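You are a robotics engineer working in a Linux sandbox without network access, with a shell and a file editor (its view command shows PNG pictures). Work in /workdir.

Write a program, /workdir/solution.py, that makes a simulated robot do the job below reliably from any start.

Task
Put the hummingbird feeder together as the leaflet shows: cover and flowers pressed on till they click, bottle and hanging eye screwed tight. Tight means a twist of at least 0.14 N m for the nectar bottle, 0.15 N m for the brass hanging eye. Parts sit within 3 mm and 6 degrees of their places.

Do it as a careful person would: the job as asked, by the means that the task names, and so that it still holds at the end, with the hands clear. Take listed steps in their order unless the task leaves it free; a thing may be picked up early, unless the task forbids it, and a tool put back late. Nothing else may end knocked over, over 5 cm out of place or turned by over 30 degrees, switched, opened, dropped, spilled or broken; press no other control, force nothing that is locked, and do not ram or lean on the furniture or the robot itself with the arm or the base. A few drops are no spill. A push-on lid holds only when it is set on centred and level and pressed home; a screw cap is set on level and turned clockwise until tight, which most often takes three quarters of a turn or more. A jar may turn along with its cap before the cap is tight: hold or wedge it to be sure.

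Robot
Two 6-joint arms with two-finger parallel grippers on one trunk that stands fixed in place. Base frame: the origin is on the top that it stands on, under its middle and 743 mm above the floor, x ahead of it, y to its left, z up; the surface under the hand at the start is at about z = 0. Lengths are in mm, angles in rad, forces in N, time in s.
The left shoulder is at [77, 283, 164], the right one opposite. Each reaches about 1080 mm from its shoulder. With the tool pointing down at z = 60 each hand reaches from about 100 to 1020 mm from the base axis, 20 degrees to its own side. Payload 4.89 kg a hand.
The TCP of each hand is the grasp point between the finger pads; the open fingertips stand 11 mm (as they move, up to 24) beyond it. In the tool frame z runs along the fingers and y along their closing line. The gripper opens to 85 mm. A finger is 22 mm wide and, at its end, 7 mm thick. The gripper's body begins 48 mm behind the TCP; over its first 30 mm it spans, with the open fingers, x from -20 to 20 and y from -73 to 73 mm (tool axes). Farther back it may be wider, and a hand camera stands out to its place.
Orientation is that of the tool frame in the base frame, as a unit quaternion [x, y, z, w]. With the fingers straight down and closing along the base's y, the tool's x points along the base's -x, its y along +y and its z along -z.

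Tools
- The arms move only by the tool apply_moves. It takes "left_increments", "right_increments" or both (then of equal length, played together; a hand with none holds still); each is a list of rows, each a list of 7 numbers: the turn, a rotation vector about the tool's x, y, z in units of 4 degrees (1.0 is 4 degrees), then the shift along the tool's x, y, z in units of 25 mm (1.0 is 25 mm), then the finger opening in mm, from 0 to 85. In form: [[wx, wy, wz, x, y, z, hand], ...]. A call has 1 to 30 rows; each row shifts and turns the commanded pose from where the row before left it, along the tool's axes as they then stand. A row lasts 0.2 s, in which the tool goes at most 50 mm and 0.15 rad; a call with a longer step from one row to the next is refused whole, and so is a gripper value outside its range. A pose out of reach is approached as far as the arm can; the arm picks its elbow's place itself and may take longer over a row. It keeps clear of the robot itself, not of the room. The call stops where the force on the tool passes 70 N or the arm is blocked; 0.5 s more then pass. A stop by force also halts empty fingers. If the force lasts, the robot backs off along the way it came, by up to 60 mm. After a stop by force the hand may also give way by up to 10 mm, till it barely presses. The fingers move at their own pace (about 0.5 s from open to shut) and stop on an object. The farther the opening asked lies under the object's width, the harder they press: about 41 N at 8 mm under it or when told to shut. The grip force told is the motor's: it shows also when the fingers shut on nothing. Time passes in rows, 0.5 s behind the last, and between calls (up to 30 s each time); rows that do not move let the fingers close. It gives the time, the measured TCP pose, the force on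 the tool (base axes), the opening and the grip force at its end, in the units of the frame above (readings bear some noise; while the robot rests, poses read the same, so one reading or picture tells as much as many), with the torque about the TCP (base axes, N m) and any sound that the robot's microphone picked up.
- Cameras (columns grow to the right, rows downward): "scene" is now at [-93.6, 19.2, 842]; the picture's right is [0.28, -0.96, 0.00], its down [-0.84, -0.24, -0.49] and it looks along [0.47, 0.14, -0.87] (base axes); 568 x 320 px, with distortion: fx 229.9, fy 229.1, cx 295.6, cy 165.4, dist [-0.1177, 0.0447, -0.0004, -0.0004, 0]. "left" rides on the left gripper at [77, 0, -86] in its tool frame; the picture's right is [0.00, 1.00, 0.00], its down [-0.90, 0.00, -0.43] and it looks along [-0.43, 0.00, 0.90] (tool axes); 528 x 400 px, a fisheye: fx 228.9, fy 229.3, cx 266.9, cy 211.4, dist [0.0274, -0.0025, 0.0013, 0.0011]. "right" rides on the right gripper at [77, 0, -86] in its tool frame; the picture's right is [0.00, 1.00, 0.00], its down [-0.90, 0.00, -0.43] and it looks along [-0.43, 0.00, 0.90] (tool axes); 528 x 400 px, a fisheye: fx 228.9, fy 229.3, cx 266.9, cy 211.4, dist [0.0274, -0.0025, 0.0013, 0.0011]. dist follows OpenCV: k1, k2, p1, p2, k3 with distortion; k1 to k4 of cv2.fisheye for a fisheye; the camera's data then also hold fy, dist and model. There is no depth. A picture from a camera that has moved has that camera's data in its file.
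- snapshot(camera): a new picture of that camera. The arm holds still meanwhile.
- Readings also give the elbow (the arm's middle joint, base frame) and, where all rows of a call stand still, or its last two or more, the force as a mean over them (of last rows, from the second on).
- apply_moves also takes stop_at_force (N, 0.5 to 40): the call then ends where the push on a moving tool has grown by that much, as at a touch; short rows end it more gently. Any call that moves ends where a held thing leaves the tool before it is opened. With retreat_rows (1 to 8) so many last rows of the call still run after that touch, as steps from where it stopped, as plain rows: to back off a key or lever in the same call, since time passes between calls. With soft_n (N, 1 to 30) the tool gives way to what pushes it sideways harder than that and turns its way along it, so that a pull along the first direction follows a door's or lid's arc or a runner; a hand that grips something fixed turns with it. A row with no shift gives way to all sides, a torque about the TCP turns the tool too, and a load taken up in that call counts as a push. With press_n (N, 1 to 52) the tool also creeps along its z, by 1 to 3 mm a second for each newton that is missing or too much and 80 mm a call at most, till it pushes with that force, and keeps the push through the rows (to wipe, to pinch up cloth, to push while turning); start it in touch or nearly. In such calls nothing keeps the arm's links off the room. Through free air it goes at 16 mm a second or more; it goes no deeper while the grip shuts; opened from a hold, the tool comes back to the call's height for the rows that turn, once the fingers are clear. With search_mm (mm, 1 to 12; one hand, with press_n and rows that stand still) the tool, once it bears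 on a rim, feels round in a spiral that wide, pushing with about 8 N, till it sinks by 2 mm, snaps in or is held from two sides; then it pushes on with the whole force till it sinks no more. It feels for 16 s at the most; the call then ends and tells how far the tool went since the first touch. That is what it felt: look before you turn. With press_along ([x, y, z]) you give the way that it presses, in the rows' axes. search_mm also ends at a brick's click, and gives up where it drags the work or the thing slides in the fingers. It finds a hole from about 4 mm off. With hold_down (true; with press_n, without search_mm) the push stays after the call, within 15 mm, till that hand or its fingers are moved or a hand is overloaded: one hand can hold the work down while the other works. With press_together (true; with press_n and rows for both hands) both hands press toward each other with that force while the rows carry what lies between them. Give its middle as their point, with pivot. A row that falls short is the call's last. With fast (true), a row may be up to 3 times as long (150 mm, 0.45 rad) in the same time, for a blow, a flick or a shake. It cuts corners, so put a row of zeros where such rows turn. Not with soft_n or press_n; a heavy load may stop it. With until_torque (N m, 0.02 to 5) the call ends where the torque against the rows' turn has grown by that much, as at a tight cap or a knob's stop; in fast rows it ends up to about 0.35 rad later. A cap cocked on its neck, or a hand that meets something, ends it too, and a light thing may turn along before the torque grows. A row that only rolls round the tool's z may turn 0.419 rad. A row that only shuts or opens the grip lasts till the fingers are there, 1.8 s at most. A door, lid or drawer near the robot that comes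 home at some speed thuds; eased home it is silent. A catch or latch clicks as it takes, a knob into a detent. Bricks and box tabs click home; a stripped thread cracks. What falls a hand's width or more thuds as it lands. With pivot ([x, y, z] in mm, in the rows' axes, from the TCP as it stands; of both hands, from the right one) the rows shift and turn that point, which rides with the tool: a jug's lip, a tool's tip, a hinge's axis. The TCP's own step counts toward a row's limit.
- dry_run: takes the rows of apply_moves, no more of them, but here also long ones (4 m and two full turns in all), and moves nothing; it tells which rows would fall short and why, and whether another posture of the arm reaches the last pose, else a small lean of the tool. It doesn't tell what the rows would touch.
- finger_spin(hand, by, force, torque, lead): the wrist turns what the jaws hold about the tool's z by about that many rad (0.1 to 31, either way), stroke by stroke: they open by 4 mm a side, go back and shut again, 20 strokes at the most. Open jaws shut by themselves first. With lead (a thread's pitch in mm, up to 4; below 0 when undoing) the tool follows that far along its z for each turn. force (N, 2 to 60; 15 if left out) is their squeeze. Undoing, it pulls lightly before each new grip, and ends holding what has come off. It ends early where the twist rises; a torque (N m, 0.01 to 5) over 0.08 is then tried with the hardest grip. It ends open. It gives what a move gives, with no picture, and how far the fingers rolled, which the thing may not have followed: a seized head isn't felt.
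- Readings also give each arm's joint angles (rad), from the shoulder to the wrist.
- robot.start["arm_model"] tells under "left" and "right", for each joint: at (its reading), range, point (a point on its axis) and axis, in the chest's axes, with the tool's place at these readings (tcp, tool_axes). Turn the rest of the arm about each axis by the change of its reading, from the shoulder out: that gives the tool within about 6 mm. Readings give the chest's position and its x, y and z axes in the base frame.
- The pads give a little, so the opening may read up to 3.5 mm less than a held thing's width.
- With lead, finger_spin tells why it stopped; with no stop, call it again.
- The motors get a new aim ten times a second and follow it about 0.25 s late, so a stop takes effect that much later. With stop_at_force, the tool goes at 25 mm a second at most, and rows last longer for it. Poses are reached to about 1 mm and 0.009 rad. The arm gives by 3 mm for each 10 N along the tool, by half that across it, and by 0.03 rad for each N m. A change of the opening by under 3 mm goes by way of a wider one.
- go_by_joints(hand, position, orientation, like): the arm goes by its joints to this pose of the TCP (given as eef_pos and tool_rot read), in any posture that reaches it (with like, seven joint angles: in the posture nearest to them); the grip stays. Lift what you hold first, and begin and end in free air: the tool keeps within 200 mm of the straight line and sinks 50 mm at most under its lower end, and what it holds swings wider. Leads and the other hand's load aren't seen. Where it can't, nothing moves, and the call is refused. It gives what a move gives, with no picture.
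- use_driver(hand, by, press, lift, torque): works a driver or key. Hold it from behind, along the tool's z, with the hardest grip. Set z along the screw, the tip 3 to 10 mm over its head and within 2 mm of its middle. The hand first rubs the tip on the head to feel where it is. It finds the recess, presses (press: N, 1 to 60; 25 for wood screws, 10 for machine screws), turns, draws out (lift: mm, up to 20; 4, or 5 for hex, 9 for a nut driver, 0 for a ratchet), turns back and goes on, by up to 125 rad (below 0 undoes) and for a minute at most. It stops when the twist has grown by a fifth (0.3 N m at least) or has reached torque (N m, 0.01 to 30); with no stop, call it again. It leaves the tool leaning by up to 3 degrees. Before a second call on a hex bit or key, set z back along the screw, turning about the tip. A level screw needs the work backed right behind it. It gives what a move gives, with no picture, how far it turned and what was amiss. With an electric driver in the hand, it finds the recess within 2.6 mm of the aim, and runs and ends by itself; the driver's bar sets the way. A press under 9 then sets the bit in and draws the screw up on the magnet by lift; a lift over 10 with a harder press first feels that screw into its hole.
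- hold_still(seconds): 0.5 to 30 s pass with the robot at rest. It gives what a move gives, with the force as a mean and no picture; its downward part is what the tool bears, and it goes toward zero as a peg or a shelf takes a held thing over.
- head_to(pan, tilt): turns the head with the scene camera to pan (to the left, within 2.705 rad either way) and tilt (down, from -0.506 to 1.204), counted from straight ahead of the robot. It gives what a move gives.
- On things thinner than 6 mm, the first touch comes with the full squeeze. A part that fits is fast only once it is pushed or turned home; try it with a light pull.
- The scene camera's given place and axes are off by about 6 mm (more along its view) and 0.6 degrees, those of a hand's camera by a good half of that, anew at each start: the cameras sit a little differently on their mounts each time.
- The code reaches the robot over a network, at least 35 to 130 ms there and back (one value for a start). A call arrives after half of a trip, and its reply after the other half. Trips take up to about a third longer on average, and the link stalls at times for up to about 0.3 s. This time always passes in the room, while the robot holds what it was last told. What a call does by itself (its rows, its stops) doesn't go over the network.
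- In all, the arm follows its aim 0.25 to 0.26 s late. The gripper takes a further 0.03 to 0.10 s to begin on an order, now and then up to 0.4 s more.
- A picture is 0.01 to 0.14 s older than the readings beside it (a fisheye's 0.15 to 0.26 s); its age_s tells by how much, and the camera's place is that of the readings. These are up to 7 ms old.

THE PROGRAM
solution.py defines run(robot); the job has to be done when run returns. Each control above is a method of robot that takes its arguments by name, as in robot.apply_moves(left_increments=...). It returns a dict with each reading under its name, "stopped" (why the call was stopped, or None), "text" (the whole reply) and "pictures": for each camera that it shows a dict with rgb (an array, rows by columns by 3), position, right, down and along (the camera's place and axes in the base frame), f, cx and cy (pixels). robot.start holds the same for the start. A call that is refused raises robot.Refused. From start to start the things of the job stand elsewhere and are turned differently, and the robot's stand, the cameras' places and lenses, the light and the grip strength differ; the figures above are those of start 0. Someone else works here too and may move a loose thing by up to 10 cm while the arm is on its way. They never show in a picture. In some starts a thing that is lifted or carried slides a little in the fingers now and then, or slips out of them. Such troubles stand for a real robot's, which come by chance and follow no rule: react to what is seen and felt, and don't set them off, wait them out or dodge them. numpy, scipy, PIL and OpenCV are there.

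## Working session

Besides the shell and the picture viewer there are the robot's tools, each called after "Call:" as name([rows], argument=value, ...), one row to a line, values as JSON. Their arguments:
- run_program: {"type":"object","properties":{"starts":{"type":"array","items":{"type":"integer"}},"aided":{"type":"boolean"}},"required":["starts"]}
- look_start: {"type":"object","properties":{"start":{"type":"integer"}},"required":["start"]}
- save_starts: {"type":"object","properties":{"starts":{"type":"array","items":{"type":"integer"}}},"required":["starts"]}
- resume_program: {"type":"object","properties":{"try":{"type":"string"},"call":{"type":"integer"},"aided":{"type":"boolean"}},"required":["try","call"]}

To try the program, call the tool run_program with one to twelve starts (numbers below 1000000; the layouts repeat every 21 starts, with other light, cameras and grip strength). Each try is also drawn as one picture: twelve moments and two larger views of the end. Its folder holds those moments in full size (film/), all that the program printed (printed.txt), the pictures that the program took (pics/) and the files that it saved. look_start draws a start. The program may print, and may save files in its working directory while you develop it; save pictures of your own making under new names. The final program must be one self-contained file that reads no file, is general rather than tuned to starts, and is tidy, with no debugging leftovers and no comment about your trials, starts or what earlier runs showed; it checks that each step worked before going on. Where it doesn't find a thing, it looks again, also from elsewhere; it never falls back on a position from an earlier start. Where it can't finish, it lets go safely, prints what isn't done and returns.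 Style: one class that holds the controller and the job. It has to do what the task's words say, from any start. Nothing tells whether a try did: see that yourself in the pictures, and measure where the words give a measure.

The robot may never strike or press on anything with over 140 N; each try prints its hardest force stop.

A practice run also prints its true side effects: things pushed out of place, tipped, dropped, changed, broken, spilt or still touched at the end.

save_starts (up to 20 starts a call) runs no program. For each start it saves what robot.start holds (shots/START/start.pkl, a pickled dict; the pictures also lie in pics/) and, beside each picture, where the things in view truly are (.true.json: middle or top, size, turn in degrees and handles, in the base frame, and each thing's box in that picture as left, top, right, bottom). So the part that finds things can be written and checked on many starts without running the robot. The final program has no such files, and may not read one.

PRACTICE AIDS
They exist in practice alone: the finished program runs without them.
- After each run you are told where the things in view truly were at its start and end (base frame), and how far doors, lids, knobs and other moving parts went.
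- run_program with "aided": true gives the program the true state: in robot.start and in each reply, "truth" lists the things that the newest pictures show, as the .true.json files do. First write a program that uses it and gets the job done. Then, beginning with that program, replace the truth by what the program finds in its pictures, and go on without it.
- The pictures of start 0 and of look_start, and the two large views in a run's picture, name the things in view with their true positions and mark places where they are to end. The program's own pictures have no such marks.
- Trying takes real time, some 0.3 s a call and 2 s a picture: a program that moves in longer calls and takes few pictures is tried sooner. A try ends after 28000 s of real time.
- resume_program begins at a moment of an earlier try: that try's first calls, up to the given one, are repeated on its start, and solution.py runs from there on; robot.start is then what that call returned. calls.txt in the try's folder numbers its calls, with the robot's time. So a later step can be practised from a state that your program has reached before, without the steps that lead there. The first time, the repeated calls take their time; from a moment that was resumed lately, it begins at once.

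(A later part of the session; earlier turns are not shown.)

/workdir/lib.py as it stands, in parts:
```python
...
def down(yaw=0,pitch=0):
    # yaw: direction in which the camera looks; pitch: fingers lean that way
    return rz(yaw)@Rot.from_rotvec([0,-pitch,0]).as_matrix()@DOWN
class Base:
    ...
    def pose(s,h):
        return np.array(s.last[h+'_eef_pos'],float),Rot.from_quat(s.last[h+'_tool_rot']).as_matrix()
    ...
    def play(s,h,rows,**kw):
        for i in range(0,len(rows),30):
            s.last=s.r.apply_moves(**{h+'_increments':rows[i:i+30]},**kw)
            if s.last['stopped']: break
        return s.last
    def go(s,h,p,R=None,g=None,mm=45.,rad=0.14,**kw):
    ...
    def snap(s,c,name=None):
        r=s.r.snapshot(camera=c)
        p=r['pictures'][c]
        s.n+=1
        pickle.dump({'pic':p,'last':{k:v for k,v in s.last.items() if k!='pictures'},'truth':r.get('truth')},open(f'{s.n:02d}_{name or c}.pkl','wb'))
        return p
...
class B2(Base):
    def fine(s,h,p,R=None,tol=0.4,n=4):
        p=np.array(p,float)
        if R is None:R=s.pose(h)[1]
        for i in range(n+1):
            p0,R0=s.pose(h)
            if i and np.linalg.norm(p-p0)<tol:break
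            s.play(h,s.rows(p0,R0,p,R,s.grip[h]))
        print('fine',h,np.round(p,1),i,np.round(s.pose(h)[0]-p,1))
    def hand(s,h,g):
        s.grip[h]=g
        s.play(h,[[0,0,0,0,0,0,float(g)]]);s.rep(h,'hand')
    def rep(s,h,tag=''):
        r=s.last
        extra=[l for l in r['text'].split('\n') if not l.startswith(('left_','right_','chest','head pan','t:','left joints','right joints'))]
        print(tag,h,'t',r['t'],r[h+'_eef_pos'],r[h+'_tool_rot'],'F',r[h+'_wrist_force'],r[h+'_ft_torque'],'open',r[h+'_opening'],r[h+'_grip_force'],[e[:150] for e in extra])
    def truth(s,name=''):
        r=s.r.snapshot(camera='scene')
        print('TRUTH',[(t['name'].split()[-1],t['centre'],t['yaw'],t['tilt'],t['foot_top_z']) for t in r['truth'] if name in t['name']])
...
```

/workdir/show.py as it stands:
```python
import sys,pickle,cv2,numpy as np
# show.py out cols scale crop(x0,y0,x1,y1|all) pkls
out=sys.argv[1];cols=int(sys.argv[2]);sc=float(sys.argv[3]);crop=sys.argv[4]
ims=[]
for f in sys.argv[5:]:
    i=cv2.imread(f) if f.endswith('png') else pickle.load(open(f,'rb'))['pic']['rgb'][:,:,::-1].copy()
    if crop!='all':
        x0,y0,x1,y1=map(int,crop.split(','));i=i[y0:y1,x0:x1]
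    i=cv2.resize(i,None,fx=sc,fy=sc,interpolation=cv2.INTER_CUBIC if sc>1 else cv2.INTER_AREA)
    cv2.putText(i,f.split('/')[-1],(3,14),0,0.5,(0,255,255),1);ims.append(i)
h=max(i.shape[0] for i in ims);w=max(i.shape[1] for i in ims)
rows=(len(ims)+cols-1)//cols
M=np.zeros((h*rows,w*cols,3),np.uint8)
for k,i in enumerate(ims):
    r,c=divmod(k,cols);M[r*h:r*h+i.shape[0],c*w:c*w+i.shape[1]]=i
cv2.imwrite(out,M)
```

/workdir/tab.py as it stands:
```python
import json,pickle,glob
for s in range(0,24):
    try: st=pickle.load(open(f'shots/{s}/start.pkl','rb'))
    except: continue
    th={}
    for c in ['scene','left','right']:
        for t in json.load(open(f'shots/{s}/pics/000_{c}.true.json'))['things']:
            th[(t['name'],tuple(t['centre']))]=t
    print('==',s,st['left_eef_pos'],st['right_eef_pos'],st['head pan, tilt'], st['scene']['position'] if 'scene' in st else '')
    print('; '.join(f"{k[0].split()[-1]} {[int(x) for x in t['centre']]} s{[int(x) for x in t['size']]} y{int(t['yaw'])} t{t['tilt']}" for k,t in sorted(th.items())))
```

View /workdir/start0/pics/000_scene.png

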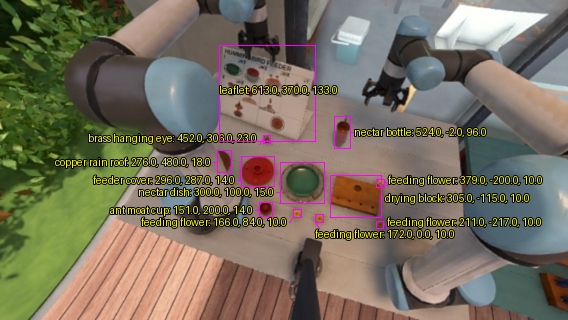

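```bash
cd /workdir && python3 tab.py; cat e4.py e5.py e7.py; ls runs/008_start0 runs/010_start0; cat shots/0/pics/000_scene.true.json | head -c 2500
```

```text
== 0 [591.5, 351.0, 316.0] [551.0, -105.6, 252.2] [0.281, 1.054] 
cup [151, 200, 14] s[48, 48, 28] y-59 t0; eye [452, 306, 23] s[31, 22, 45] y78 t0; roof [276, 480, 18] s[142, 142, 35] y-10 t0; block [305, -115, 10] s[180, 120, 20] y-90 t0; cover [296, 287, 14] s[131, 131, 27] y-81 t0; flower [166, 84, 10] s[28, 27, 21] y171 t0; flower [172, 0, 10] s[28, 27, 21] y2 t0; flower [211, -217, 10] s[28, 27, 21] y135 t0; flower [379, -200, 10] s[28, 27, 21] y-152 t0; leaflet [613, 370, 133] s[420, 193, 265] y-98 t0; bottle [524, -2, 96] s[53, 53, 192] y149 t0; dish [300, 100, 15] s[181, 180, 30] y-178 t0
== 1 [498.2, 621.3, 309.5] [560.7, -22.0, 331.4] [0.201, 0.984] 
cup [212, 277, 14] s[48, 48, 28] y3 t0; eye [447, 461, 23] s[31, 22, 45] y96 t0; roof [308, 609, 18] s[142, 142, 35] y80 t0; block [297, -69, 10] s[180, 120, 20] y-82 t0; cover [305, 410, 14] s[131, 131, 27] y-47 t0; flower [186, -133, 10] s[28, 27, 21] y70 t0; flower [376, -5, 12] s[28, 27, 21] y78 t86; flower [382, 113, 10] s[28, 27, 21] y125 t0; flower [445, 243, 10] s[28, 27, 21] y-92 t0; leaflet [633, 449, 133] s[420, 193, 265] y-108 t0; bottle [459, -40, 96] s[53, 53, 192] y5 t0; dish [217, 139, 15] s[181, 180, 30] y179 t0
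== 2 [401.2, 451.2, 334.6] [474.7, -11.1, 288.4] [0.257, 1.047] 
cup [190, 421, 14] s[48, 48, 28] y-55 t0; eye [444, 291, 23] s[31, 22, 45] y80 t0; roof [367, 554, 18] s[142, 142, 35] y-164 t0; block [305, -65, 10] s[180, 120, 20] y-90 t0; cover [305, 340, 14] s[131, 131, 27] y-90 t0; flower [195, -129, 10] s[28, 27, 21] y12 t0; flower [200, 157, 10] s[28, 27, 21] y-130 t0; flower [267, -180, 10] s[28, 27, 21] y-69 t0; flower [402, -126, 10] s[28, 27, 21] y47 t0; leaflet [629, 366, 133] s[420, 193, 265] y-105 t0; bottle [497, -6, 96] s[53, 53, 192] y-38 t0; dish [359, 152, 15] s[181, 180, 30] y-81 t0
== 3 [530.5, 476.5, 308.2] [557.8, -60.9, 312.4] [0.246, 1.138] 
cup [247, 348, 14] s[48, 48, 28] y-88 t0; eye [389, 242, 23] s[31, 22, 45] y-149 t0; roof [299, 527, 18] s[142, 142, 35] y-56 t0; block [308, -186, 10] s[180, 120, 20] y-113 t0; cover [136, 231, 14] s[131, 131, 27] y-84 t0; flower [148, -35, 10] s[28, 27, 21] y-62 t0; flower [152, 106, 10] s[28, 27, 21] y-40 t0; flower [176, 45, 10] s[28, 27, 21] y141 t0; flower [372, 163, 10] s[28, 27, 21] y178 t0; leaflet [611, 308, 133] s[420, 193, 265] y-97 t0; bottle [221, -193, 96] s[53, 53, 192] y52 t0; dish [330, 32, 15] s[181, 180, 30] y3 t0
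== 4 [541.2, 148.3, 279.0] [525.4, -334.8, 328.6] [0.422, 1.194] 
cup [317, 315, 14] s[48, 48, 28] y-141 t0; eye [310, 205, 23] s[31, 22, 45] y-93 t0; roof [211, 450, 18] s[142, 142, 35] y171 t0; cover [159, 260, 14] s[131, 131, 27] y-102 t0; flower [78, -208, 10] s[28, 27, 21] y-102 t0; flower [95, -50, 10] s[28, 27, 21] y-170 t0; flower [98, -183, 10] s[28, 27, 21] y-146 t180; flower [124, -293, 10] s[28, 27, 21] y-153 t0; leaflet [504, 352, 133] s[420, 193, 265] y-86 t0; bottle [410, -139, 96] s[53, 53, 192] y-172 t0; dish [238, 35, 15] s[181, 180, 30] y-87 t0
== 5 [244.8, 748.2, 342.2] [547.7, -120.1, 254.7] [0.508, 1.103] 
cup [200, 427, 14] s[48, 48, 28] y-177 t0; eye [149, 345, 23] s[31, 22, 45] y-86 t0; roof [367, 587, 18] s[142, 142, 35] y-83 t0; block [305, -65, 10] s[180, 120, 20] y-90 t0; cover [363, 381, 14] s[131, 131, 27] y28 t0; flower [187, -75, 10] s[28, 27, 21] y-118 t0; flower [226, -149, 10] s[28, 27, 21] y-147 t0; flower [338, -182, 10] s[28, 27, 21] y-173 t0; flower [411, -116, 10] s[28, 27, 21] y7 t0; bottle [330, -65, 102] s[53, 53, 192] y-90 t0; dish [267, 157, 15] s[181, 180, 30] y-70 t0
== 6 [443.5, 512.1, 299.2] [474.6, 18.4, 308.0] [0.398, 1.086] 
cup [274, 286, 14] s[48, 48, 28] y-104 t0; eye [191, 183, 23] s[31, 22, 45] y-167 t0; roof [206, 526, 18] s[142, 142, 35] y104 t0; block [305, -115, 10] s[180, 120, 20] y-90 t0; cover [437, 369, 14] s[131, 131, 27] y-166 t0; flower [202, -103, 10] s[28, 27, 21] y71 t0; flower [209, 241, 10] s[28, 27, 21] y-107 t0; flower [399, -138, 10] s[28, 27, 21] y84 t0; flower [419, -78, 10] s[28, 27, 21] y133 t0; leaflet [669, 291, 133] s[420, 193, 265] y-81 t0; bottle [156, 108, 96] s[53, 53, 192] y-128 t0; dish [364, 110, 15] s[181, 180, 30] y-78 t0
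== 7 [519.5, 322.1, 319.0] [591.8, -165.7, 320.7] [0.435, 1.112] 
cup [109, 294, 14] s[48, 48, 28] y174 t0; eye [351, 499, 23] s[31, 22, 45] y60 t0; roof [287, 653, 18] s[142, 142, 35] y-161 t0; block [305, -65, 10] s[180, 120, 20] y-90 t0; cover [327, 356, 14] s[131, 131, 27] y-4 t0; flower [287, -183, 10] s[28, 27, 21] y178 t0; flower [380, -156, 9] s[28, 27, 21] y31 t51; flower [389, -67, 12] s[28, 27, 21] y56 t86; flower [425, 9, 10] s[28, 27, 21] y-106 t0; leaflet [564, 377, 133] s[420, 193, 265] y-77 t0; bottle [186, -37, 96] s[53, 53, 192] y-21 t0; dish [306, 135, 15] s[181, 180, 30] y-90 t0
== 8 [536.8, 162.6, 307.6] [601.8, -298.8, 291.9] [0.288, 1.126] 
cup [104, 223, 14] s[48, 48, 28] y-161 t0; eye [211, 280, 23] s[31, 22, 45] y-90 t0; roof [285, 527, 18] s[142, 142, 35] y143 t0; block [305, -165, 10] s[180, 120, 20] y-90 t0; cover [387, 240, 14] s[131, 131, 27] y-158 t0; flower [162, -204, 10] s[28, 27, 21] y-109 t0; flower [164, -50, 10] s[28, 27, 21] y-133 t0; flower [175, -127, 10] s[28, 27, 21] y43 t0; flower [388, -133, 10] s[28, 27, 21] y-156 t0; leaflet [634, 316, 133] s[420, 193, 265] y-86 t0; bottle [420, -218, 96] s[53, 53, 192] y71 t0; dish [318, 42, 15] s[181, 180, 30] y-85 t0
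== 9 [537.5, 374.9, 272.3] [556.0, -74.2, 261.7] [0.518, 1.162] 
cup [183, 326, 14] s[48, 48, 28] y-9 t0; eye [181, 211, 23] s[31, 22, 45] y10 t0; roof [282, 643, 18] s[142, 142, 35] y-118 t0; block [305, -65, 10] s[180, 120, 20] y-90 t0; cover [378, 377, 14] s[131, 131, 27] y21 t0; flower [197, 101, 10] s[28, 27, 21] y136 t0; flower [343, -187, 9] s[28, 27, 21] y136 t51; flower [402, -63, 10] s[28, 27, 21] y172 t0; flower [456, 205, 10] s[28, 27, 21] y180 t0; leaflet [625, 382, 133] s[420, 193, 265] y-93 t0; bottle [122, -124, 96] s[53, 53, 192] y-145 t0; dish [325, 149, 15] s[181, 180, 30] y-90 t0
== 10 [523.8, 503.0, 297.4] [559.4, -40.5, 272.6] [0.253, 1.133] 
cup [93, 264, 14] s[48, 48, 28] y38 t0; eye [387, 339, 23] s[31, 22, 45] y-180 t0; roof [342, 637, 18] s[142, 142, 35] y-108 t0; block [333, -104, 10] s[180, 120, 20] y-101 t0; cover [244, 430, 14] s[131, 131, 27] y-172 t0; flower [195, 95, 10] s[28, 27, 21] y39 t0; flower [200, -57, 10] s[28, 27, 21] y-150 t0; flower [203, 28, 10] s[28, 27, 21] y-101 t0; flower [452, 48, 10] s[28, 27, 21] y-74 t0; leaflet [603, 437, 133] s[420, 193, 265] y-89 t0; bottle [363, -217, 96] s[53, 53, 192] y151 t0; dish [334, 184, 15] s[181, 180, 30] y-88 t0
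== 11 [599.6, 486.0, 346.9] [548.3, -119.0, 344.5] [0.326, 1.087] 
cup [170, 373, 14] s[48, 48, 28] y123 t0; eye [103, 226, 23] s[31, 22, 45] y138 t0; roof [380, 577, 18] s[142, 142, 35] y56 t0; block [417, -127, 10] s[180, 120, 20] y-110 t0; cover [345, 317, 14] s[131, 131, 27] y-101 t0; flower [172, -50, 10] s[28, 27, 21] y-90 t0; flower [222, -172, 10] s[28, 27, 21] y166 t0; flower [352, -91, 10] s[28, 27, 21] y14 t0; flower [448, 66, 10] s[28, 27, 21] y65 t0; leaflet [629, 403, 133] s[420, 193, 265] y-97 t0; bottle [500, -128, 96] s[53, 53, 192] y-80 t0; dish [280, 91, 15] s[181, 180, 30] y-90 t0
== 12 [438.3, 448.1, 248.9] [474.5, -14.2, 288.6] [0.723, 1.166] 
cup [431, 563, 14] s[48, 48, 28] y116 t0; eye [509, 181, 23] s[31, 22, 45] y84 t0; roof [259, 588, 18] s[142, 142, 35] y156 t0; block [305, -65, 10] s[180, 120, 20] y-90 t0; cover [301, 333, 14] s[131, 131, 27] y-103 t0; flower [204, -93, 10] s[28, 27, 21] y168 t0; flower [204, -31, 10] s[28, 27, 21] y92 t0; flower [293, -192, 10] s[28, 27, 21] y-113 t0; flower [425, -60, 10] s[28, 27, 21] y-158 t0; leaflet [642, 438, 133] s[420, 193, 265] y-84 t0; bottle [373, 87, 96] s[53, 53, 192] y-164 t0; dish [225, 140, 15] s[181, 180, 30] y-6 t0
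== 13 [265.3, 737.1, 303.3] [553.3, -92.9, 310.1] [0.44, 1.052] 
cup [176, 377, 14] s[48, 48, 28] y50 t0; eye [323, 497, 23] s[31, 22, 45] y111 t0; roof [352, 649, 18] s[142, 142, 35] y-150 t0; block [305, -65, 10] s[180, 120, 20] y-90 t0; cover [337, 372, 14] s[131, 131, 27] y115 t0; flower [175, 109, 10] s[28, 27, 21] y-22 t0; flower [213, -198, 10] s[28, 27, 21] y163 t0; flower [271, -208, 10] s[28, 27, 21] y60 t0; flower [409, -119, 10] s[28, 27, 21] y150 t0; bottle [165, -52, 96] s[53, 53, 192] y-22 t0; dish [331, 151, 15] s[181, 180, 30] y-98 t0
== 14 [501.6, 599.6, 301.3] [386.0, 44.0, 347.9] [-0.284, 1.201] 
cup [96, -238, 14] s[48, 48, 28] y167 t0; eye [117, 21, 23] s[31, 22, 45] y53 t0; roof [-108, -119, 18] s[142, 142, 35] y-65 t0; block [396, 262, 10] s[180, 120, 20] y45 t0; cover [153, -80, 14] s[131, 131, 27] y-43 t0; flower [182, 250, 10] s[28, 27, 21] y-121 t0; flower [321, 361, 10] s[28, 27, 21] y-142 t0; flower [332, 4, 10] s[28, 27, 21] y106 t0; flower [493, 334, 10] s[28, 27, 21] y-127 t0; bottle [463, 81, 96] s[53, 53, 192] y166 t0; dish [253, 121, 15] s[181, 180, 30] y44 t0
== 15 [529.4, 328.5, 274.9] [652.1, -237.8, 277.5] [-0.29, 1.159] 
cup [233, -179, 14] s[48, 48, 28] y33 t0; eye [107, -11, 23] s[31, 22, 45] y148 t0; roof [-163, -289, 18] s[142, 142, 35] y141 t0; block [407, 189, 10] s[180, 120, 20] y44 t0; cover [78, -121, 14] s[131, 131, 27] y45 t0; flower [298, 274, 10] s[28, 27, 21] y75 t0; flower [318, 206, 10] s[28, 27, 21] y98 t0; flower [361, 252, 10] s[28, 27, 21] y118 t0; flower [525, 138, 10] s[28, 27, 21] y15 t0; bottle [422, -68, 96] s[53, 53, 192] y32 t0; dish [260, 30, 15] s[181, 180, 30] y142 t0
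== 16 [454.1, 388.4, 301.4] [474.7, -3.1, 341.1] [0.328, 1.098] 
cup [473, 290, 14] s[48, 48, 28] y101 t0; eye [126, 260, 23] s[31, 22, 45] y-140 t0; roof [242, 495, 18] s[142, 142, 35] y87 t0; block [335, -59, 10] s[180, 120, 20] y-96 t0; cover [305, 340, 14] s[131, 131, 27] y-90 t0; flower [170, -74, 10] s[28, 27, 21] y26 t0; flower [258, -159, 12] s[28, 27, 21] y134 t86; flower [434, 110, 10] s[28, 27, 21] y-39 t0; flower [434, 163, 10] s[28, 27, 21] y140 t0; leaflet [657, 361, 133] s[420, 193, 265] y-86 t0; bottle [456, -64, 96] s[53, 53, 192] y101 t0; dish [271, 154, 15] s[181, 180, 30] y94 t0
== 17 [563.5, 388.3, 310.2] [612.1, -124.9, 282.8] [0.684, 1.138] 
cup [122, 187, 14] s[48, 48, 28] y113 t0; eye [329, 480, 23] s[31, 22, 45] y-139 t0; roof [210, 519, 18] s[142, 142, 35] y4 t0; block [305, -65, 10] s[180, 120, 20] y-90 t0; cover [305, 341, 14] s[131, 131, 27] y84 t0; flower [202, -183, 10] s[28, 27, 21] y-62 t0; flower [205, -63, 10] s[28, 27, 21] y-54 t0; flower [323, -192, 10] s[28, 27, 21] y43 t0; flower [420, -23, 10] s[28, 27, 21] y-159 t0; leaflet [587, 459, 133] s[420, 193, 265] y-96 t0; bottle [454, 169, 96] s[53, 53, 192] y53 t0; dish [302, 158, 15] s[181, 180, 30] y87 t0
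== 18 [618.6, 426.4, 309.3] [553.3, -92.3, 314.7] [-0.471, 1.197] 
cup [292, -239, 14] s[48, 48, 28] y-138 t0; eye [97, 138, 23] s[31, 22, 45] y-139 t0; roof [-82, -186, 18] s[142, 142, 35] y-23 t0; block [396, 204, 10] s[180, 120, 20] y46 t0; cover [95, -106, 14] s[131, 131, 27] y43 t0; flower [273, 235, 10] s[28, 27, 21] y158 t0; flower [385, 304, 10] s[28, 27, 21] y35 t0; flower [400, 65, 10] s[28, 27, 21] y-73 t0; flower [503, 103, 10] s[28, 27, 21] y-86 t0; bottle [584, 211, 96] s[53, 53, 192] y-131 t0; dish [239, 29, 15] s[181, 180, 30] y41 t0
== 19 [603.1, 526.5, 254.0] [561.3, -2.2, 313.7] [0.658, 1.105] 
cup [160, 346, 14] s[48, 48, 28] y-108 t0; eye [444, 446, 23] s[31, 22, 45] y-30 t0; roof [266, 649, 18] s[142, 142, 35] y-145 t0; block [305, -65, 10] s[180, 120, 20] y-90 t0; cover [302, 395, 14] s[131, 131, 27] y100 t0; flower [191, 145, 10] s[28, 27, 21] y-157 t0; flower [253, -214, 10] s[28, 27, 21] y-2 t0; flower [403, 22, 10] s[28, 27, 21] y-81 t0; flower [406, -102, 10] s[28, 27, 21] y111 t0; leaflet [663, 373, 133] s[420, 193, 265] y-95 t0; bottle [159, -49, 96] s[53, 53, 192] y163 t0; dish [317, 170, 15] s[181, 180, 30] y-89 t0
== 20 [464.4, 451.0, 260.5] [558.0, -58.6, 323.9] [0.325, 1.11] 
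cup [389, 306, 14] s[48, 48, 28] y-155 t0; eye [483, 305, 23] s[31, 22, 45] y-36 t0; roof [279, 582, 18] s[142, 142, 35] y-77 t0; block [305, -65, 10] s[180, 120, 20] y-90 t0; cover [113, 261, 14] s[131, 131, 27] y87 t0; flower [164, -46, 10] s[28, 27, 21] y-107 t0; flower [173, 96, 10] s[28, 27, 21] y-49 t0; flower [426, -56, 10] s[28, 27, 21] y-13 t0; flower [457, 171, 10] s[28, 27, 21] y23 t0; leaflet [631, 373, 133] s[420, 193, 265] y-89 t0; bottle [182, -161, 96] s[53, 53, 192] y108 t0; dish [318, 149, 15] s[181, 180, 30] y-100 t0
== 21 [532.7, 315.4, 254.2] [545.5, -131.7, 333.9] [0.403, 1.108] 
cup [151, 200, 14] s[48, 48, 28] y-59 t0; eye [452, 306, 23] s[31, 22, 45] y78 t0; roof [276, 480, 18] s[142, 142, 35] y-10 t0; block [305, -115, 10] s[180, 120, 20] y-90 t0; cover [296, 288, 14] s[131, 131, 27] y-81 t0; flower [166, 84, 10] s[28, 27, 21] y171 t0; flower [172, 0, 10] s[28, 27, 21] y2 t0; flower [211, -217, 10] s[28, 27, 21] y135 t0; flower [379, -200, 10] s[28, 27, 21] y-152 t0; leaflet [613, 370, 133] s[420, 193, 265] y-98 t0; bottle [524, -1, 96] s[53, 53, 192] y149 t0; dish [300, 100, 15] s[181, 180, 30] y-178 t0
== 22 [337.9, 762.6, 273.3] [560.6, -9.3, 247.3] [0.552, 1.038] 
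cup [212, 277, 14] s[48, 48, 28] y3 t0; eye [447, 461, 23] s[31, 22, 45] y96 t0; roof [308, 609, 18] s[142, 142, 35] y80 t0; block [297, -69, 10] s[180, 120, 20] y-82 t0; cover [306, 410, 14] s[131, 131, 27] y-47 t0; flower [186, -133, 10] s[28, 27, 21] y70 t0; flower [376, -5, 12] s[28, 27, 21] y78 t86; flower [382, 113, 10] s[28, 27, 21] y125 t0; flower [445, 243, 10] s[28, 27, 21] y-92 t0; bottle [459, -40, 96] s[53, 53, 192] y5 t0; dish [218, 139, 15] s[181, 180, 30] y179 t0
== 23 [486.2, 448.5, 272.1] [474.6, -2.0, 337.1] [0.447, 1.093] 
cup [190, 421, 14] s[48, 48, 28] y-55 t0; eye [444, 291, 23] s[31, 22, 45] y80 t0; roof [367, 554, 18] s[142, 142, 35] y-164 t0; block [305, -65, 10] s[180, 120, 20] y-90 t0; cover [305, 340, 14] s[131, 131, 27] y-90 t0; flower [195, -129, 10] s[28, 27, 21] y12 t0; flower [200, 157, 10] s[28, 27, 21] y-130 t0; flower [267, -180, 10] s[28, 27, 21] y-69 t0; flower [402, -126, 10] s[28, 27, 21] y47 t0; leaflet [629, 366, 133] s[420, 193, 265] y-105 t0; bottle [497, -6, 96] s[53, 53, 192] y-38 t0; dish [359, 152, 15] s[181, 180, 30] y-81 t0
def run(robot):
    b=B2(robot)
    P=np.array([380,130,250.])
    def show(name,p,z,g,yaw=0,d=135,dz=0):
        b.go('left',[p[0],p[1],200],down(yaw),g=g); b.fine('left',[p[0],p[1],z+45],down(yaw)); b.fine('left',[p[0],p[1],z],down(yaw))
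        b.snap('left',name+'_open')
        b.hand('left',0)
        b.go('left',[p[0],p[1],200]); b.go('left',P,down(-0.3)); b.last=robot.hold_still(seconds=1); b.rep('left','weight')
        b.snap('left',name+'_held')
        c=P+[0,0,dz]
        b.view('right',name+'_side',c,d+40,1.57,1.57)
        b.go('left',P+[0,10,20],down(-0.3)@Rot.from_rotvec([-0.8,0,0]).as_matrix())
        b.snap('right',name+'_under')
        b.go('left',P,down(-0.3))
        b.go('left',[p[0],p[1],200],down(yaw)); b.fine('left',[p[0],p[1],z+6],down(yaw));b.go('left',[p[0],p[1],z]); b.hand('left',g); b.go('left',[p[0],p[1],200])
    b.go('left',[400,351,316],down(0,0))
    b.go('right',[380,-150,300],down(0,0))
    b.view('right','none',P,260,1.57,1.57)
    show('cover',[296,287],28,70,dz=-15,d=150)
    show('roof',[276,480],41,60,dz=-20,d=150)
    show('eye',[452,306],42,40,yaw=np.radians(78-90-90),dz=-20,d=110)
    b.view('right','none',P,260,1.57,1.57)
    show('flower',[166,84],23,55,yaw=-1.2,dz=-15,d=110)
def run(robot):
    b=B2(robot);h='left'
    b.go('left',[400,351,316],down(0,0))
    b.go(h,[296,287,150],down(0),g=70); b.fine(h,[296,287,60]); b.fine(h,[296,287,36]); b.hand(h,0)
    b.go(h,[296,287,100]); b.go(h,[300,100,100],down(0)); b.fine(h,[300,100,72],down(0))
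    b.snap(h,'above')
    for i in range(6):
        b.play(h,[[0,0,0,0,0,0.2,0]]*4,stop_at_force=[3,6,10,10,10,10][i]); b.rep(h,'touch')
        if 'click' in b.last['text']:break
    b.truth('cover')
    b.play(h,[[0,0,0,0,0,0,0]]*10,press_n=40); b.rep(h,'press');print(b.last.keys())
    b.truth('cover')
    b.hand(h,70); b.go(h,[300,100,200]);b.truth()
    b.view(h,'top',[300,100,30],150,0,0)
    b.view(h,'side',[300,100,30],190,-1.0,1.1)
def run(robot):
    b=B2(robot);h='right'
    b.go('left',[380,450,300],down(0))
    C=np.array([299.5,102.]);yaw=np.radians(-80)
    fl=[((172,0),2,(0,0)),((166,84),171,(1.5,0)),((211,-217),135,(0,3)),((379,-200),-152,(3,3))]
    b.go(h,[380,-105,252])
    for k,(p,fy,off) in enumerate(fl):
        a=yaw+[2,1,3,0][k]*np.pi/2
        hole=C+46*np.array([np.cos(a),np.sin(a)])+off
        ya=(a+np.pi/2-0.6)%np.pi-np.pi/2+0.6
        gy=[0.6,1.2,0.6,-0.9][k]
        b.go(h,[*p,120],down(gy),g=45); b.fine(h,[*p,55],down(gy),n=1); b.fine(h,[*p,36],n=2); b.snap(h,'open'); b.hand(h,18)
        b.go(h,[*p,120]); b.go(h,[*hole,120],down(ya)); b.fine(h,[*hole,75],down(ya),n=3); b.snap(h,'held')
        b.play(h,[[0,0,0,0,0,0.2,18]]*4,stop_at_force=3); b.rep(h,'touch');b.truth('flower')
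        if 'heard' not in b.last['text']:
            b.play(h,[[0,0,0,0,0,0,18]]*5,press_n=20,search_mm=5); b.rep(h,'search');b.truth()
        b.play(h,[[0,0,0,0,0,0,18]]*3); b.rep(h,'still')
        b.hand(h,38); b.go(h,b.pose(h)[0]+[0,0,60]);b.snap(h,'after')
    b.truth()
runs/008_start0:
01_above.pkl
02_top.pkl
03_side.pkl
calls.txt
film
film.png
pics
printed.txt
solution.py

runs/010_start0:
01_open.pkl
02_held.pkl
03_after.pkl
04_open.pkl
05_held.pkl
06_after.pkl
07_open.pkl
08_held.pkl
09_after.pkl
10_open.pkl
11_held.pkl
12_after.pkl
calls.txt
film
film.png
pics
printed.txt
solution.py
{"time_s": 0.0, "things": [{"name": "nectar dish", "centre": [300.0, 100.0, 15.0], "size": [181.0, 180.0, 30.0], "yaw": -178.0, "tilt": 0, "foot_top_z": [0.0, 30.0], "box": [280, 162, 324, 203]}, {"name": "copper rain roof", "centre": [276.0, 480.0, 18.0], "size": [142.0, 142.0, 35.0], "yaw": -10.0, "tilt": 0, "foot_top_z": [0.0, 35.0], "box": [217, 150, 231, 172]}, {"name": "ant moat cup", "centre": [151.0, 200.0, 14.0], "size": [48.0, 48.0, 28.0], "yaw": -59.0, "tilt": 0, "foot_top_z": [0.0, 28.0], "box": [259, 202, 272, 216]}, {"name": "feeder cover", "centre": [296.0, 287.0, 14.0], "size": [131.0, 131.0, 27.0], "yaw": -81.0, "tilt": 0, "foot_top_z": [0.0, 27.0], "box": [241, 156, 274, 186]}, {"name": "feeding flower", "centre": [166.0, 84.0, 10.0], "size": [28.0, 27.0, 21.0], "yaw": 171.0, "tilt": 0, "foot_top_z": [0.0, 21.0], "box": [293, 209, 301, 217]}, {"name": "feeding flower", "centre": [379.0, -200.0, 10.0], "size": [28.0, 27.0, 21.0], "yaw": -152.0, "tilt": 0, "foot_top_z": [0.0, 21.0], "box": [376, 179, 384, 187]}, {"name": "feeding flower", "centre": [211.0, -217.0, 10.0], "size": [28.0, 27.0, 21.0], "yaw": 135.0, "tilt": 0, "foot_top_z": [0.0, 21.0], "box": [376, 221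, 383, 228]}, {"name": "feeding flower", "centre": [172.0, 0.0, 10.0], "size": [28.0, 27.0, 21.0], "yaw": 2.0, "tilt": 0, "foot_top_z": [0.0, 21.0], "box": [315, 214, 323, 222]}, {"name": "nectar bottle", "centre": [524.0, -2.0, 96.0], "size": [53.0, 53.0, 192.0], "yaw": 149.0, "tilt": 0, "foot_top_z": [0.0, 192.0], "box": [334, 116, 350, 148]}, {"name": "brass hanging eye", "centre": [452.0, 306.0, 23.0], "size": [31.0, 22.0, 45.0], "yaw": 78.0, "tilt": 0, "foot_top_z": [0.0, 45.0], "box": [263, 135, 270, 143]}, {"name": "leaflet", "centre": [613.0, 370.0, 133.0], "size": [420.0, 193.0, 265.0], "yaw": -98.0, "tilt": 0, "foot_top_z": [0.0, 265.0], "box": [219, 45, 315, 141]}, {"name": "drying block", "centre": [305.0, -115.0, 10.0], "size": [180.0, 120.0, 20.0], "yaw": -90.0, "tilt": 0, "foot_top_z": [0.0, 20.0], "box": [330, 175, 381, 217]}]}
```

```bash
cd /workdir && cat runs/010_start0/printed.txt | cut -c1-420 | head -60; tail -5 runs/008_start0/calls.txt; sed -n 25,36p runs/008_start0/calls.txt | cut -c1-200
```

```text
go left [380. 450. 300.] err [ 0.  -1.2 -3.3] [-0.002  0.002 -0.004] F [0.4, -0.4, 0.1] [0.0, -0.02, 0.02] open 70.5 0.0 t 36.6
go right [ 380. -105.  252.] err [ 3.2  1.1 -0.8] [ 0.002 -0.004  0.   ] F [0.2, 0.8, 0.5] [-0.03, 0.0, 0.01] open 85.2 0.0 t 38.2
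go right [172.   0. 120.] err [-3.2 -2.2  0.3] [-0.0019 -0.0006 -0.0014] F [-1.0, 0.5, 0.0] [0.02, 0.04, 0.02] open 45.6 0.1 t 40.0
fine right [172.   0.  55.] 1 [1.2 0.4 1.4]
fine right [172.   0.  36.] 2 [0.4 0.6 1. ]
hand right t 45.9 [172.3, 0.5, 36.9] [-0.294, 0.956, 0.0, 0.002] F [0.4, 0.9, 0.6] [-0.01, 0.03, 0.0] open 26.8 39.9 []
go right [172.   0. 120.] err [0.  0.3 1.7] [0. 0. 0.] F [0.6, 0.4, 0.7] [0.02, 0.04, -0.07] open 26.8 39.7 t 47.0
go right [291.5 147.3 120. ] err [ 0.6 -1.  -1.4] [-0.0044  0.001   0.004 ] F [0.9, -0.2, -0.4] [0.0, -0.01, -0.02] open 26.8 39.7 t 49.4
fine right [291.5 147.3  75. ] 3 [-0.5  1.3  0.6]
touch right t 54.0 [291.3, 147.5, 69.6] [0.767, -0.642, 0.001, 0.001] F [0.2, -0.4, 0.1] [-0.02, -0.01, -0.02] open 26.8 39.9 ["stopped in row 3 (right hand): the force on the tool changed by as much as was asked; the commanded pose now lies on the row's line, as far along as t"]
TRUTH [('flower', [166.0, 84.0, 10.0], 171.0, 0, [0.0, 21.0]), ('flower', [379.0, -200.0, 10.0], -152.0, 0, [0.0, 21.0]), ('flower', [211.0, -217.0, 10.0], 135.0, 0, [0.0, 21.0]), ('flower', [291.0, 147.0, 43.0], 67.0, 0, [33.0, 54.0])]
search right t 71.5 [285.8, 146.1, 61.9] [0.767, -0.642, 0.0, -0.001] F [2.2, -3.5, 7.8] [-0.02, -0.03, 0.03] open 26.8 39.4 ['the right tool went since the first touch: [-5.8, -0.9, -0.9]', 'heard: snap, pop']
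TRUTH [('dish', [303.0, 102.0, 15.0], -180.0, 0, [0.0, 30.0]), ('roof', [276.0, 480.0, 18.0], -10.0, 0, [0.0, 35.0]), ('cup', [151.0, 200.0, 14.0], -59.0, 0, [0.0, 28.0]), ('cover', [302.0, 103.0, 37.0], -70.0, 0, [23.0, 50.0]), ('flower', [166.0, 84.0, 10.0], 171.0, 0, [0.0, 21.0]), ('flower', [379.0, -200.0, 10.0], -152.0, 0, [0.0, 21.0]), ('flower', [211.0, -217.0, 10.0], 135.0, 0, [0.0, 21.0]), ('flower', [286.0,
still right t 72.9 [285.7, 146.2, 61.9] [0.767, -0.642, 0.0, -0.001] F [1.7, -3.8, 8.5] [-0.05, -0.03, 0.05] open 26.8 39.5 []
hand right t 74.3 [285.8, 146.1, 61.8] [0.767, -0.642, -0.001, -0.001] F [-0.1, 0.5, -0.6] [0.04, 0.04, 0.0] open 37.8 0.0 []
go right [285.8 146.1 121.8] err [ 0.   0.7 -1.9] [0. 0. 0.] F [-1.0, 0.7, 1.1] [-0.01, 0.0, -0.01] open 37.8 0.0 t 75.3
go right [166.  84. 120.] err [-0.3 -0.8 -3. ] [ 0.0017 -0.0061 -0.0062] F [-1.5, 0.0, -0.4] [0.01, -0.02, -0.01] open 45.2 0.0 t 76.8
fine right [166.  84.  55.] 1 [-1.2  0.2  0.3]
fine right [166.  84.  36.] 2 [-1.   0.6  0.4]
hand right t 82.8 [165.0, 84.6, 36.5] [-0.564, 0.826, -0.001, 0.0] F [-0.6, 0.0, -0.8] [-0.02, 0.0, 0.0] open 26.6 40.3 []
go right [166.  84. 120.] err [0.1 0.9 1.1] [0. 0. 0.] F [0.4, 0.5, 0.6] [-0.02, 0.02, 0.02] open 26.4 38.5 t 83.8
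go right [346.3 110.  120. ] err [-0.6 -0.4  0. ] [0.0058 0.0025 0.0017] F [-0.5, 0.7, 0.5] [-0.03, -0.01, -0.01] open 26.4 38.8 t 86.0
fine right [346.3 110.   75. ] 3 [-0.4  0.5  0. ]
touch right t 90.9 [346.8, 110.3, 67.1] [-0.085, 0.996, 0.003, 0.0] F [-0.7, -0.6, 1.2] [0.01, -0.01, -0.02] open 26.4 38.9 ['heard: snap', "stopped in row 3 (right hand): the force on the tool changed by as much as was asked; the commanded pose now lies on the row's line, as far along as t"]
TRUTH [('flower', [346.0, 110.0, 44.0], 116.0, 1, [34.0, 55.0]), ('flower', [379.0, -200.0, 10.0], -152.0, 0, [0.0, 21.0]), ('flower', [211.0, -217.0, 10.0], 135.0, 0, [0.0, 21.0]), ('flower', [287.0, 145.0, 36.0], 67.0, 0, [25.0, 46.0])]
still right t 92.2 [346.8, 110.3, 67.2] [-0.085, 0.996, 0.002, -0.001] F [-0.2, -0.2, 1.2] [0.04, -0.02, -0.05] open 26.4 39.3 []
hand right t 93.2 [346.8, 110.2, 67.1] [-0.085, 0.996, 0.0, 0.003] F [0.2, -0.9, 0.2] [0.0, -0.01, -0.01] open 38.0 0.0 []
go right [346.8 110.2 127.1] err [-0.3  2.2 -1.1] [0.002  0.0002 0.    ] F [-1.1, -0.4, 0.3] [-0.01, 0.03, 0.01] open 38.0 0.1 t 94.2
go right [ 211. -217.  120.] err [-3.3 -6.   4.9] [0.0038 0.0012 0.0011] F [-0.6, -0.5, -0.3] [-0.02, 0.01, 0.02] open 44.7 0.0 t 96.6
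fine right [ 211. -217.   55.] 1 [-0.8 -0.2 -0.7]
fine right [ 211. -217.   36.] 2 [ 0.2 -0.1 -0.6]
hand right t 102.7 [211.2, -217.1, 35.5] [-0.292, 0.957, 0.0, 0.003] F [-0.1, -0.1, 0.1] [0.02, -0.01, 0.0] open 27.2 40.0 []
go right [ 211. -217.  120.] err [ 2.4 -0.3  0.2] [0. 0. 0.] F [-0.2, 0.3, 0.3] [-0.04, 0.01, -0.01] open 27.2 39.8 t 103.8
go right [254.2  97.  120. ] err [ 0.8 -2.1 -3.3] [-0.0083  0.0033  0.0017] F [-0.9, -0.6, -0.4] [-0.01, 0.0, 0.04] open 27.2 39.9 t 106.0
fine right [254.2  97.   75. ] 3 [ 0.  -0.5  0.9]
touch right t 110.6 [253.5, 97.9, 69.4] [-0.084, 0.996, -0.002, -0.002] F [-0.2, -0.1, 0.9] [0.02, 0.0, 0.01] open 27.2 40.1 ["stopped in row 3 (right hand): the force on the tool changed by as much as was asked; the commanded pose now lies on the row's line, as far along as t"]
TRUTH [('flower', [346.0, 111.0, 45.0], 116.0, 0, [34.0, 55.0]), ('flower', [379.0, -200.0, 10.0], -152.0, 0, [0.0, 21.0]), ('flower', [253.0, 98.0, 44.0], 111.0, 1, [34.0, 55.0]), ('flower', [287.0, 145.0, 36.0], 67.0, 0, [25.0, 46.0])]
search right t 127.9 [248.6, 100.7, 69.0] [-0.084, 0.996, -0.004, -0.004] F [-3.1, -3.9, 9.6] [-0.1, 0.05, -0.01] open 27.2 39.9 ['the right tool went since the first touch: [-4.8, 2.6, 0.0]']
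TRUTH [('dish', [302.0, 102.0, 15.0], -180.0, 0, [0.0, 30.0]), ('roof', [276.0, 480.0, 18.0], -10.0, 0, [0.0, 35.0]), ('cup', [151.0, 200.0, 14.0], -59.0, 0, [0.0, 28.0]), ('cover', [303.0, 102.0, 37.0], -70.0, 0, [23.0, 50.0]), ('flower', [346.0, 111.0, 45.0], 116.0, 0, [34.0, 55.0]), ('flower', [379.0, -200.0, 10.0], -152.0, 0, [0.0, 21.0]), ('flower', [249.0, 101.0, 44.0], 112.0, 1, [33.0, 55.0]), ('flower', [287.
still right t 129.3 [249.5, 101.4, 69.3] [-0.084, 0.996, -0.002, -0.002] F [-1.1, -0.7, 7.8] [0.01, 0.05, 0.04] open 27.2 39.5 []
hand right t 130.9 [249.4, 101.4, 69.5] [-0.084, 0.996, -0.003, -0.001] F [0.7, -0.3, 0.3] [0.0, 0.0, -0.02] open 38.3 0.0 []
go right [249.4 101.4 129.5] err [-1.2 -0.9 -3.6] [ 0.0018  0.0022 -0.    ] F [0.6, -0.6, 0.6] [-0.04, -0.02, 0.0] open 38.3 0.1 t 131.9
go right [ 379. -200.  120.] err [ 1.8 -0.6  1.2] [ 0.0072 -0.0035  0.004 ] F [0.4, -0.4, -0.4] [-0.02, -0.02, -0.03] open 45.1 0.0 t 134.4
fine right [ 379. -200.   55.] 1 [ 1.1 -0.5  1.5]
fine right [ 379. -200.   36.] 2 [ 0.6 -0.7 -0.8]
hand right t 140.0 [379.6, -200.8, 35.7] [0.433, 0.901, 0.001, 0.0] F [0.1, 0.1, 1.0] [0.0, 0.01, 0.01] open 26.5 36.1 []
go right [ 379. -200.  120.] err [ 0.6  0.8 -1.6] [0. 0. 0.] F [-0.3, 0.3, 0.4] [-0.01, -0.04, 0.0] open 26.5 36.4 t 141.0
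go right [310.5  59.7 120. ] err [-1.7 -1.4  1.7] [ 0.0015 -0.0013 -0.0004] F [0.3, -0.2, 0.1] [0.02, 0.04, 0.02] open 26.5 35.3 t 145.5
fine right [310.5  59.7  75. ] 3 [-0.4 -0.1  0.1]
touch right t 150.4 [310.5, 59.5, 67.0] [0.766, -0.643, 0.002, 0.002] F [-0.4, 0.1, 2.5] [0.01, 0.0, 0.01] open 26.5 35.8 ["stopped in row 3 (right hand): the force on the tool changed by as much as was asked; the commanded pose now lies on the row's line, as far along as t"]
TRUTH [('flower', [346.0, 111.0, 45.0], 116.0, 0, [34.0, 55.0]), ('flower', [311.0, 59.0, 44.0], -8.0, 2, [33.0, 56.0]), ('flower', [249.0, 101.0, 45.0], 112.0, 0, [34.0, 55.0]), ('flower', [287.0, 145.0, 36.0], 67.0, 0, [25.0, 46.0])]
search right t 167.6 [305.6, 61.0, 66.4] [0.766, -0.643, 0.002, 0.003] F [-1.0, -2.7, 9.2] [-0.05, 0.06, 0.0] open 26.5 35.6 ['the right tool went since the first touch: [-5.1, 1.6, -0.1]']
TRUTH [('dish', [303.0, 103.0, 15.0], -180.0, 0, [0.0, 30.0]), ('roof', [276.0, 480.0, 18.0], -10.0, 0, [0.0, 35.0]), ('cup', [151.0, 200.0, 14.0], -59.0, 0, [0.0, 28.0]), ('cover', [303.0, 103.0, 37.0], -69.0, 0, [23.0, 50.0]), ('flower', [346.0, 112.0, 45.0], 116.0, 0, [34.0, 55.0]), ('flower', [306.0, 61.0, 44.0], -8.0, 2, [33.0, 55.0]), ('flower', [249.0, 102.0, 45.0], 112.0, 0, [34.0, 55.0]), ('flower', [287.0, 
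still right t 168.9 [305.7, 61.7, 66.4] [0.766, -0.643, 0.001, 0.001] F [-0.8, -0.6, 8.1] [0.0, 0.02, 0.01] open 26.5 35.3 []
hand right t 170.3 [305.5, 61.8, 66.6] [0.766, -0.643, 0.001, 0.002] F [0.0, 0.1, 0.3] [-0.02, 0.01, -0.01] open 37.9 0.0 []
go right [305.5  61.8 126.6] err [ 0.5 -1.1 -3.8] [ 0.0015 -0.0013  0.    ] F [-0.9, -0.9, 0.4] [-0.03, 0.01, 0.0] open 37.9 0.1 t 171.3
TRUTH [('dish', [303.0, 103.0, 15.0], -180.0, 0, [0.0, 30.0]), ('roof', [276.0, 480.0, 18.0], -10.0, 0, [0.0, 35.0]), ('cup', [151.0, 200.0, 14.0], -59.0, 0, [0.0, 28.0]), ('cover', [303.0, 103.0, 37.0], -69.0, 0, [23.0, 50.0]), ('flower', [346.0, 112.0, 45.0], 116.0, 0, [34.0, 55.0]), ('flower', [306.0, 61.0, 45.0], -8.0, 0, [34.0, 55.0]), ('flower', [249.0, 102.0, 45.0], 112.0, 0, [34.0, 55.0]), ('flower', [287.0, 
34 36.8 s hold_still
35 36.9 s snapshot
36 39.5 s apply_moves
37 40.6 s hold_still
38 40.7 s snapshot
25 26.9 s apply_moves
26 27.9 s apply_moves
27 28.0 s snapshot
28 30.7 s apply_moves
29 30.8 s snapshot
30 32.7 s apply_moves
31 34.1 s apply_moves
32 34.2 s snapshot
33 35.7 s apply_moves
34 36.8 s hold_still
35 36.9 s snapshot
36 39.5 s apply_moves
```

```bash
cd /workdir && python3 show.py v/a.png 3 1.3 all runs/010_start0/0[1-6]*.pkl
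```

```text
(no output)
```

View /workdir/v/a.png

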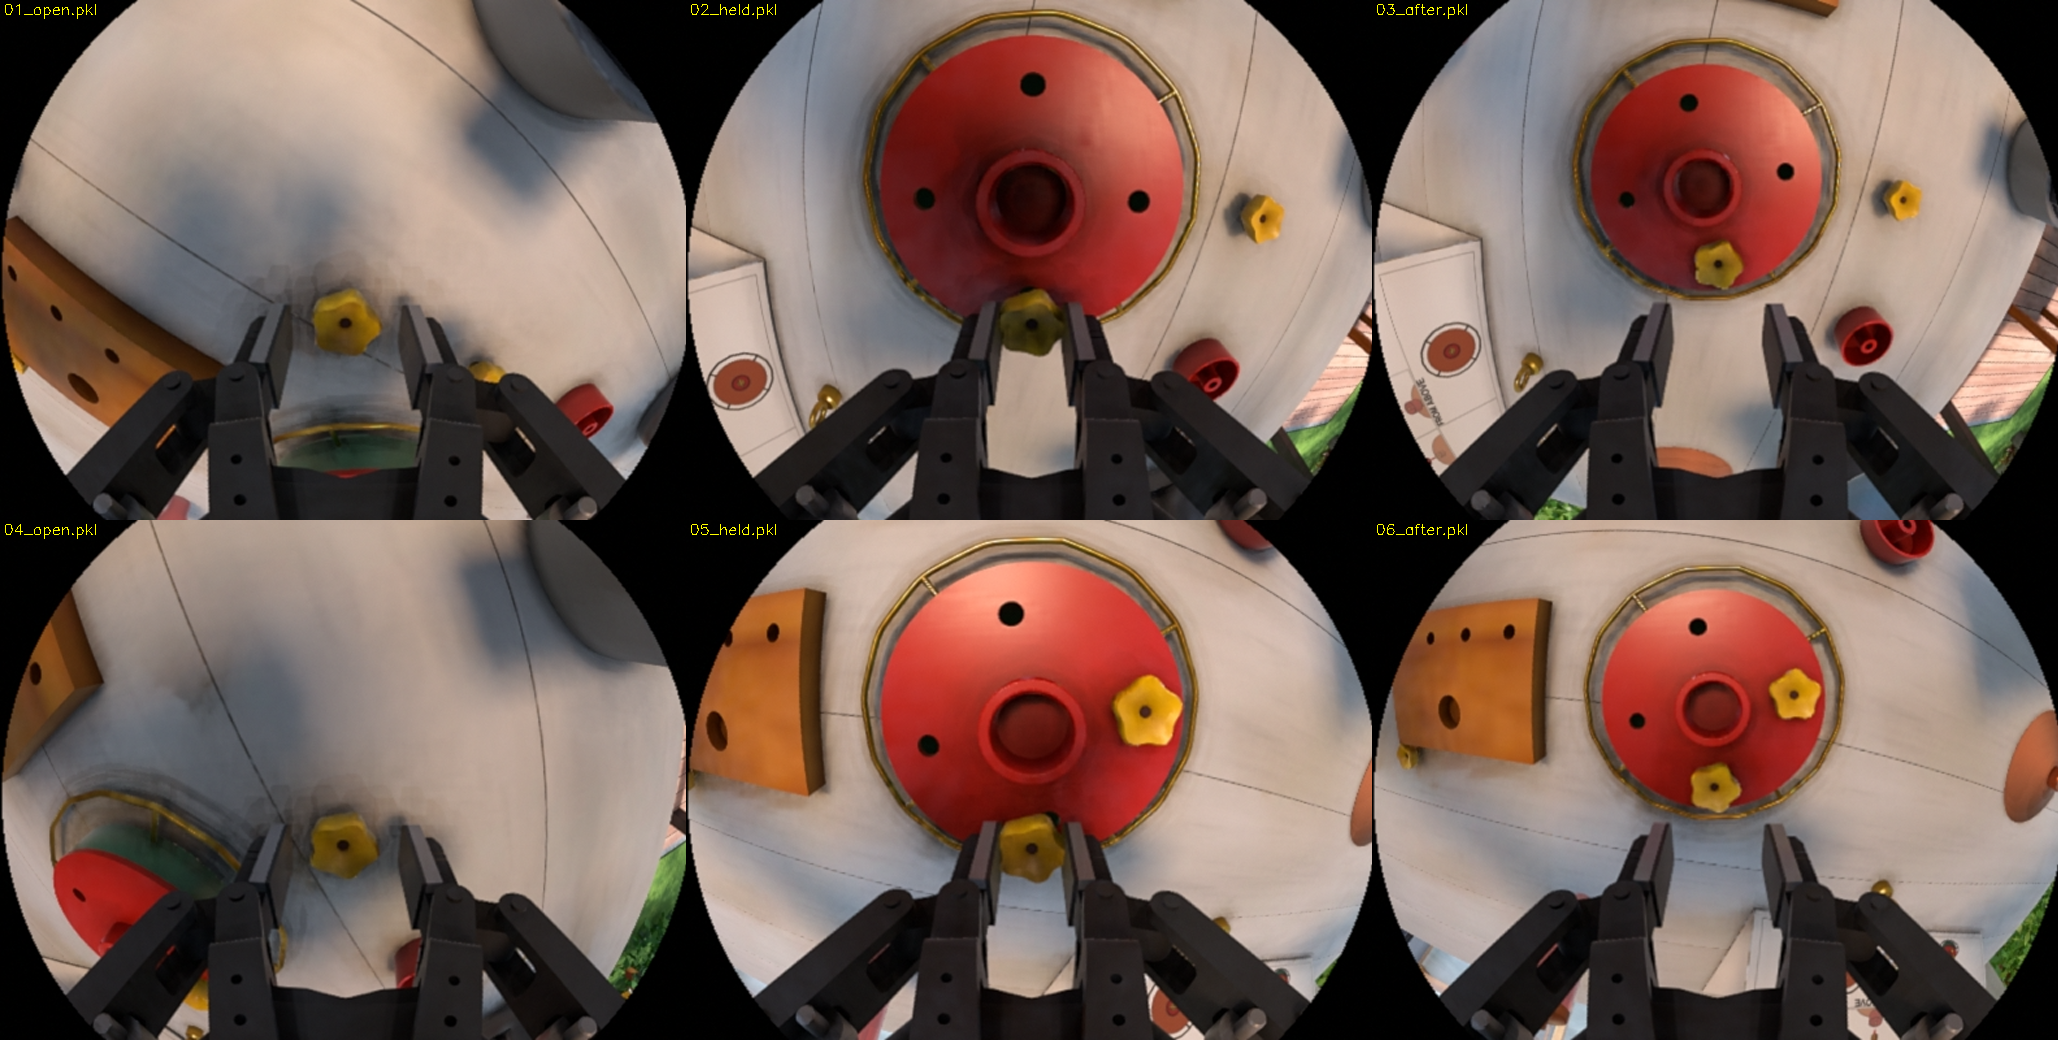

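```bash
cd /workdir && sed -i 's/e\[:150\]/e[:260]/' lib.py && cat > e10.py <<'E'
def run(robot):
    b=B2(robot);h='right'
    b.go('left',[380,450,300],down(0))
    C=np.array([299.5,102.]);yaw=np.radians(-80)
    fl=[((172,0),2,(0,0)),((166,84),171,(1.,0)),((211,-217),135,(0,2)),((379,-200),-152,(-3,0))]
    b.go(h,[380,-105,252])
    for k,(p,fy,off) in enumerate(fl):
        a=yaw+[2,1,3,0][k]*np.pi/2
        hole=C+46*np.array([np.cos(a),np.sin(a)])+off
        ya=(a+np.pi/2-0.6)%np.pi-np.pi/2+0.6
        gy=[0.6,1.2,0.6,-0.9][k]
        b.go(h,[*p,120],down(gy),g=45); b.fine(h,[*p,55],down(gy),n=1); b.fine(h,[*p,36],n=2); b.hand(h,18)
        b.go(h,[*p,120]); b.go(h,[*hole,120],down(ya)); b.fine(h,[*hole,75],down(ya),n=3); b.snap(h,'held')
        b.play(h,[[0,0,0,0,0,0.2,18]]*4,stop_at_force=3); b.rep(h,'touch')
        for i in range(5):
            b.play(h,[[0,0,0,0,0,0.04,18]]*2+[[0,0,0,0,0,0,18]]*3); b.rep(h,'push');print(b.last.get(h+'_mean force'))
            if b.last[h+'_wrist_force'][2]>20:break
        b.truth('flower');b.truth('cover')
        b.hand(h,38); b.go(h,b.pose(h)[0]+[0,0,60]);b.snap(h,'after')
    b.truth()
E
cat lib.py e10.py > solution.py
```

```text
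(no output)
```

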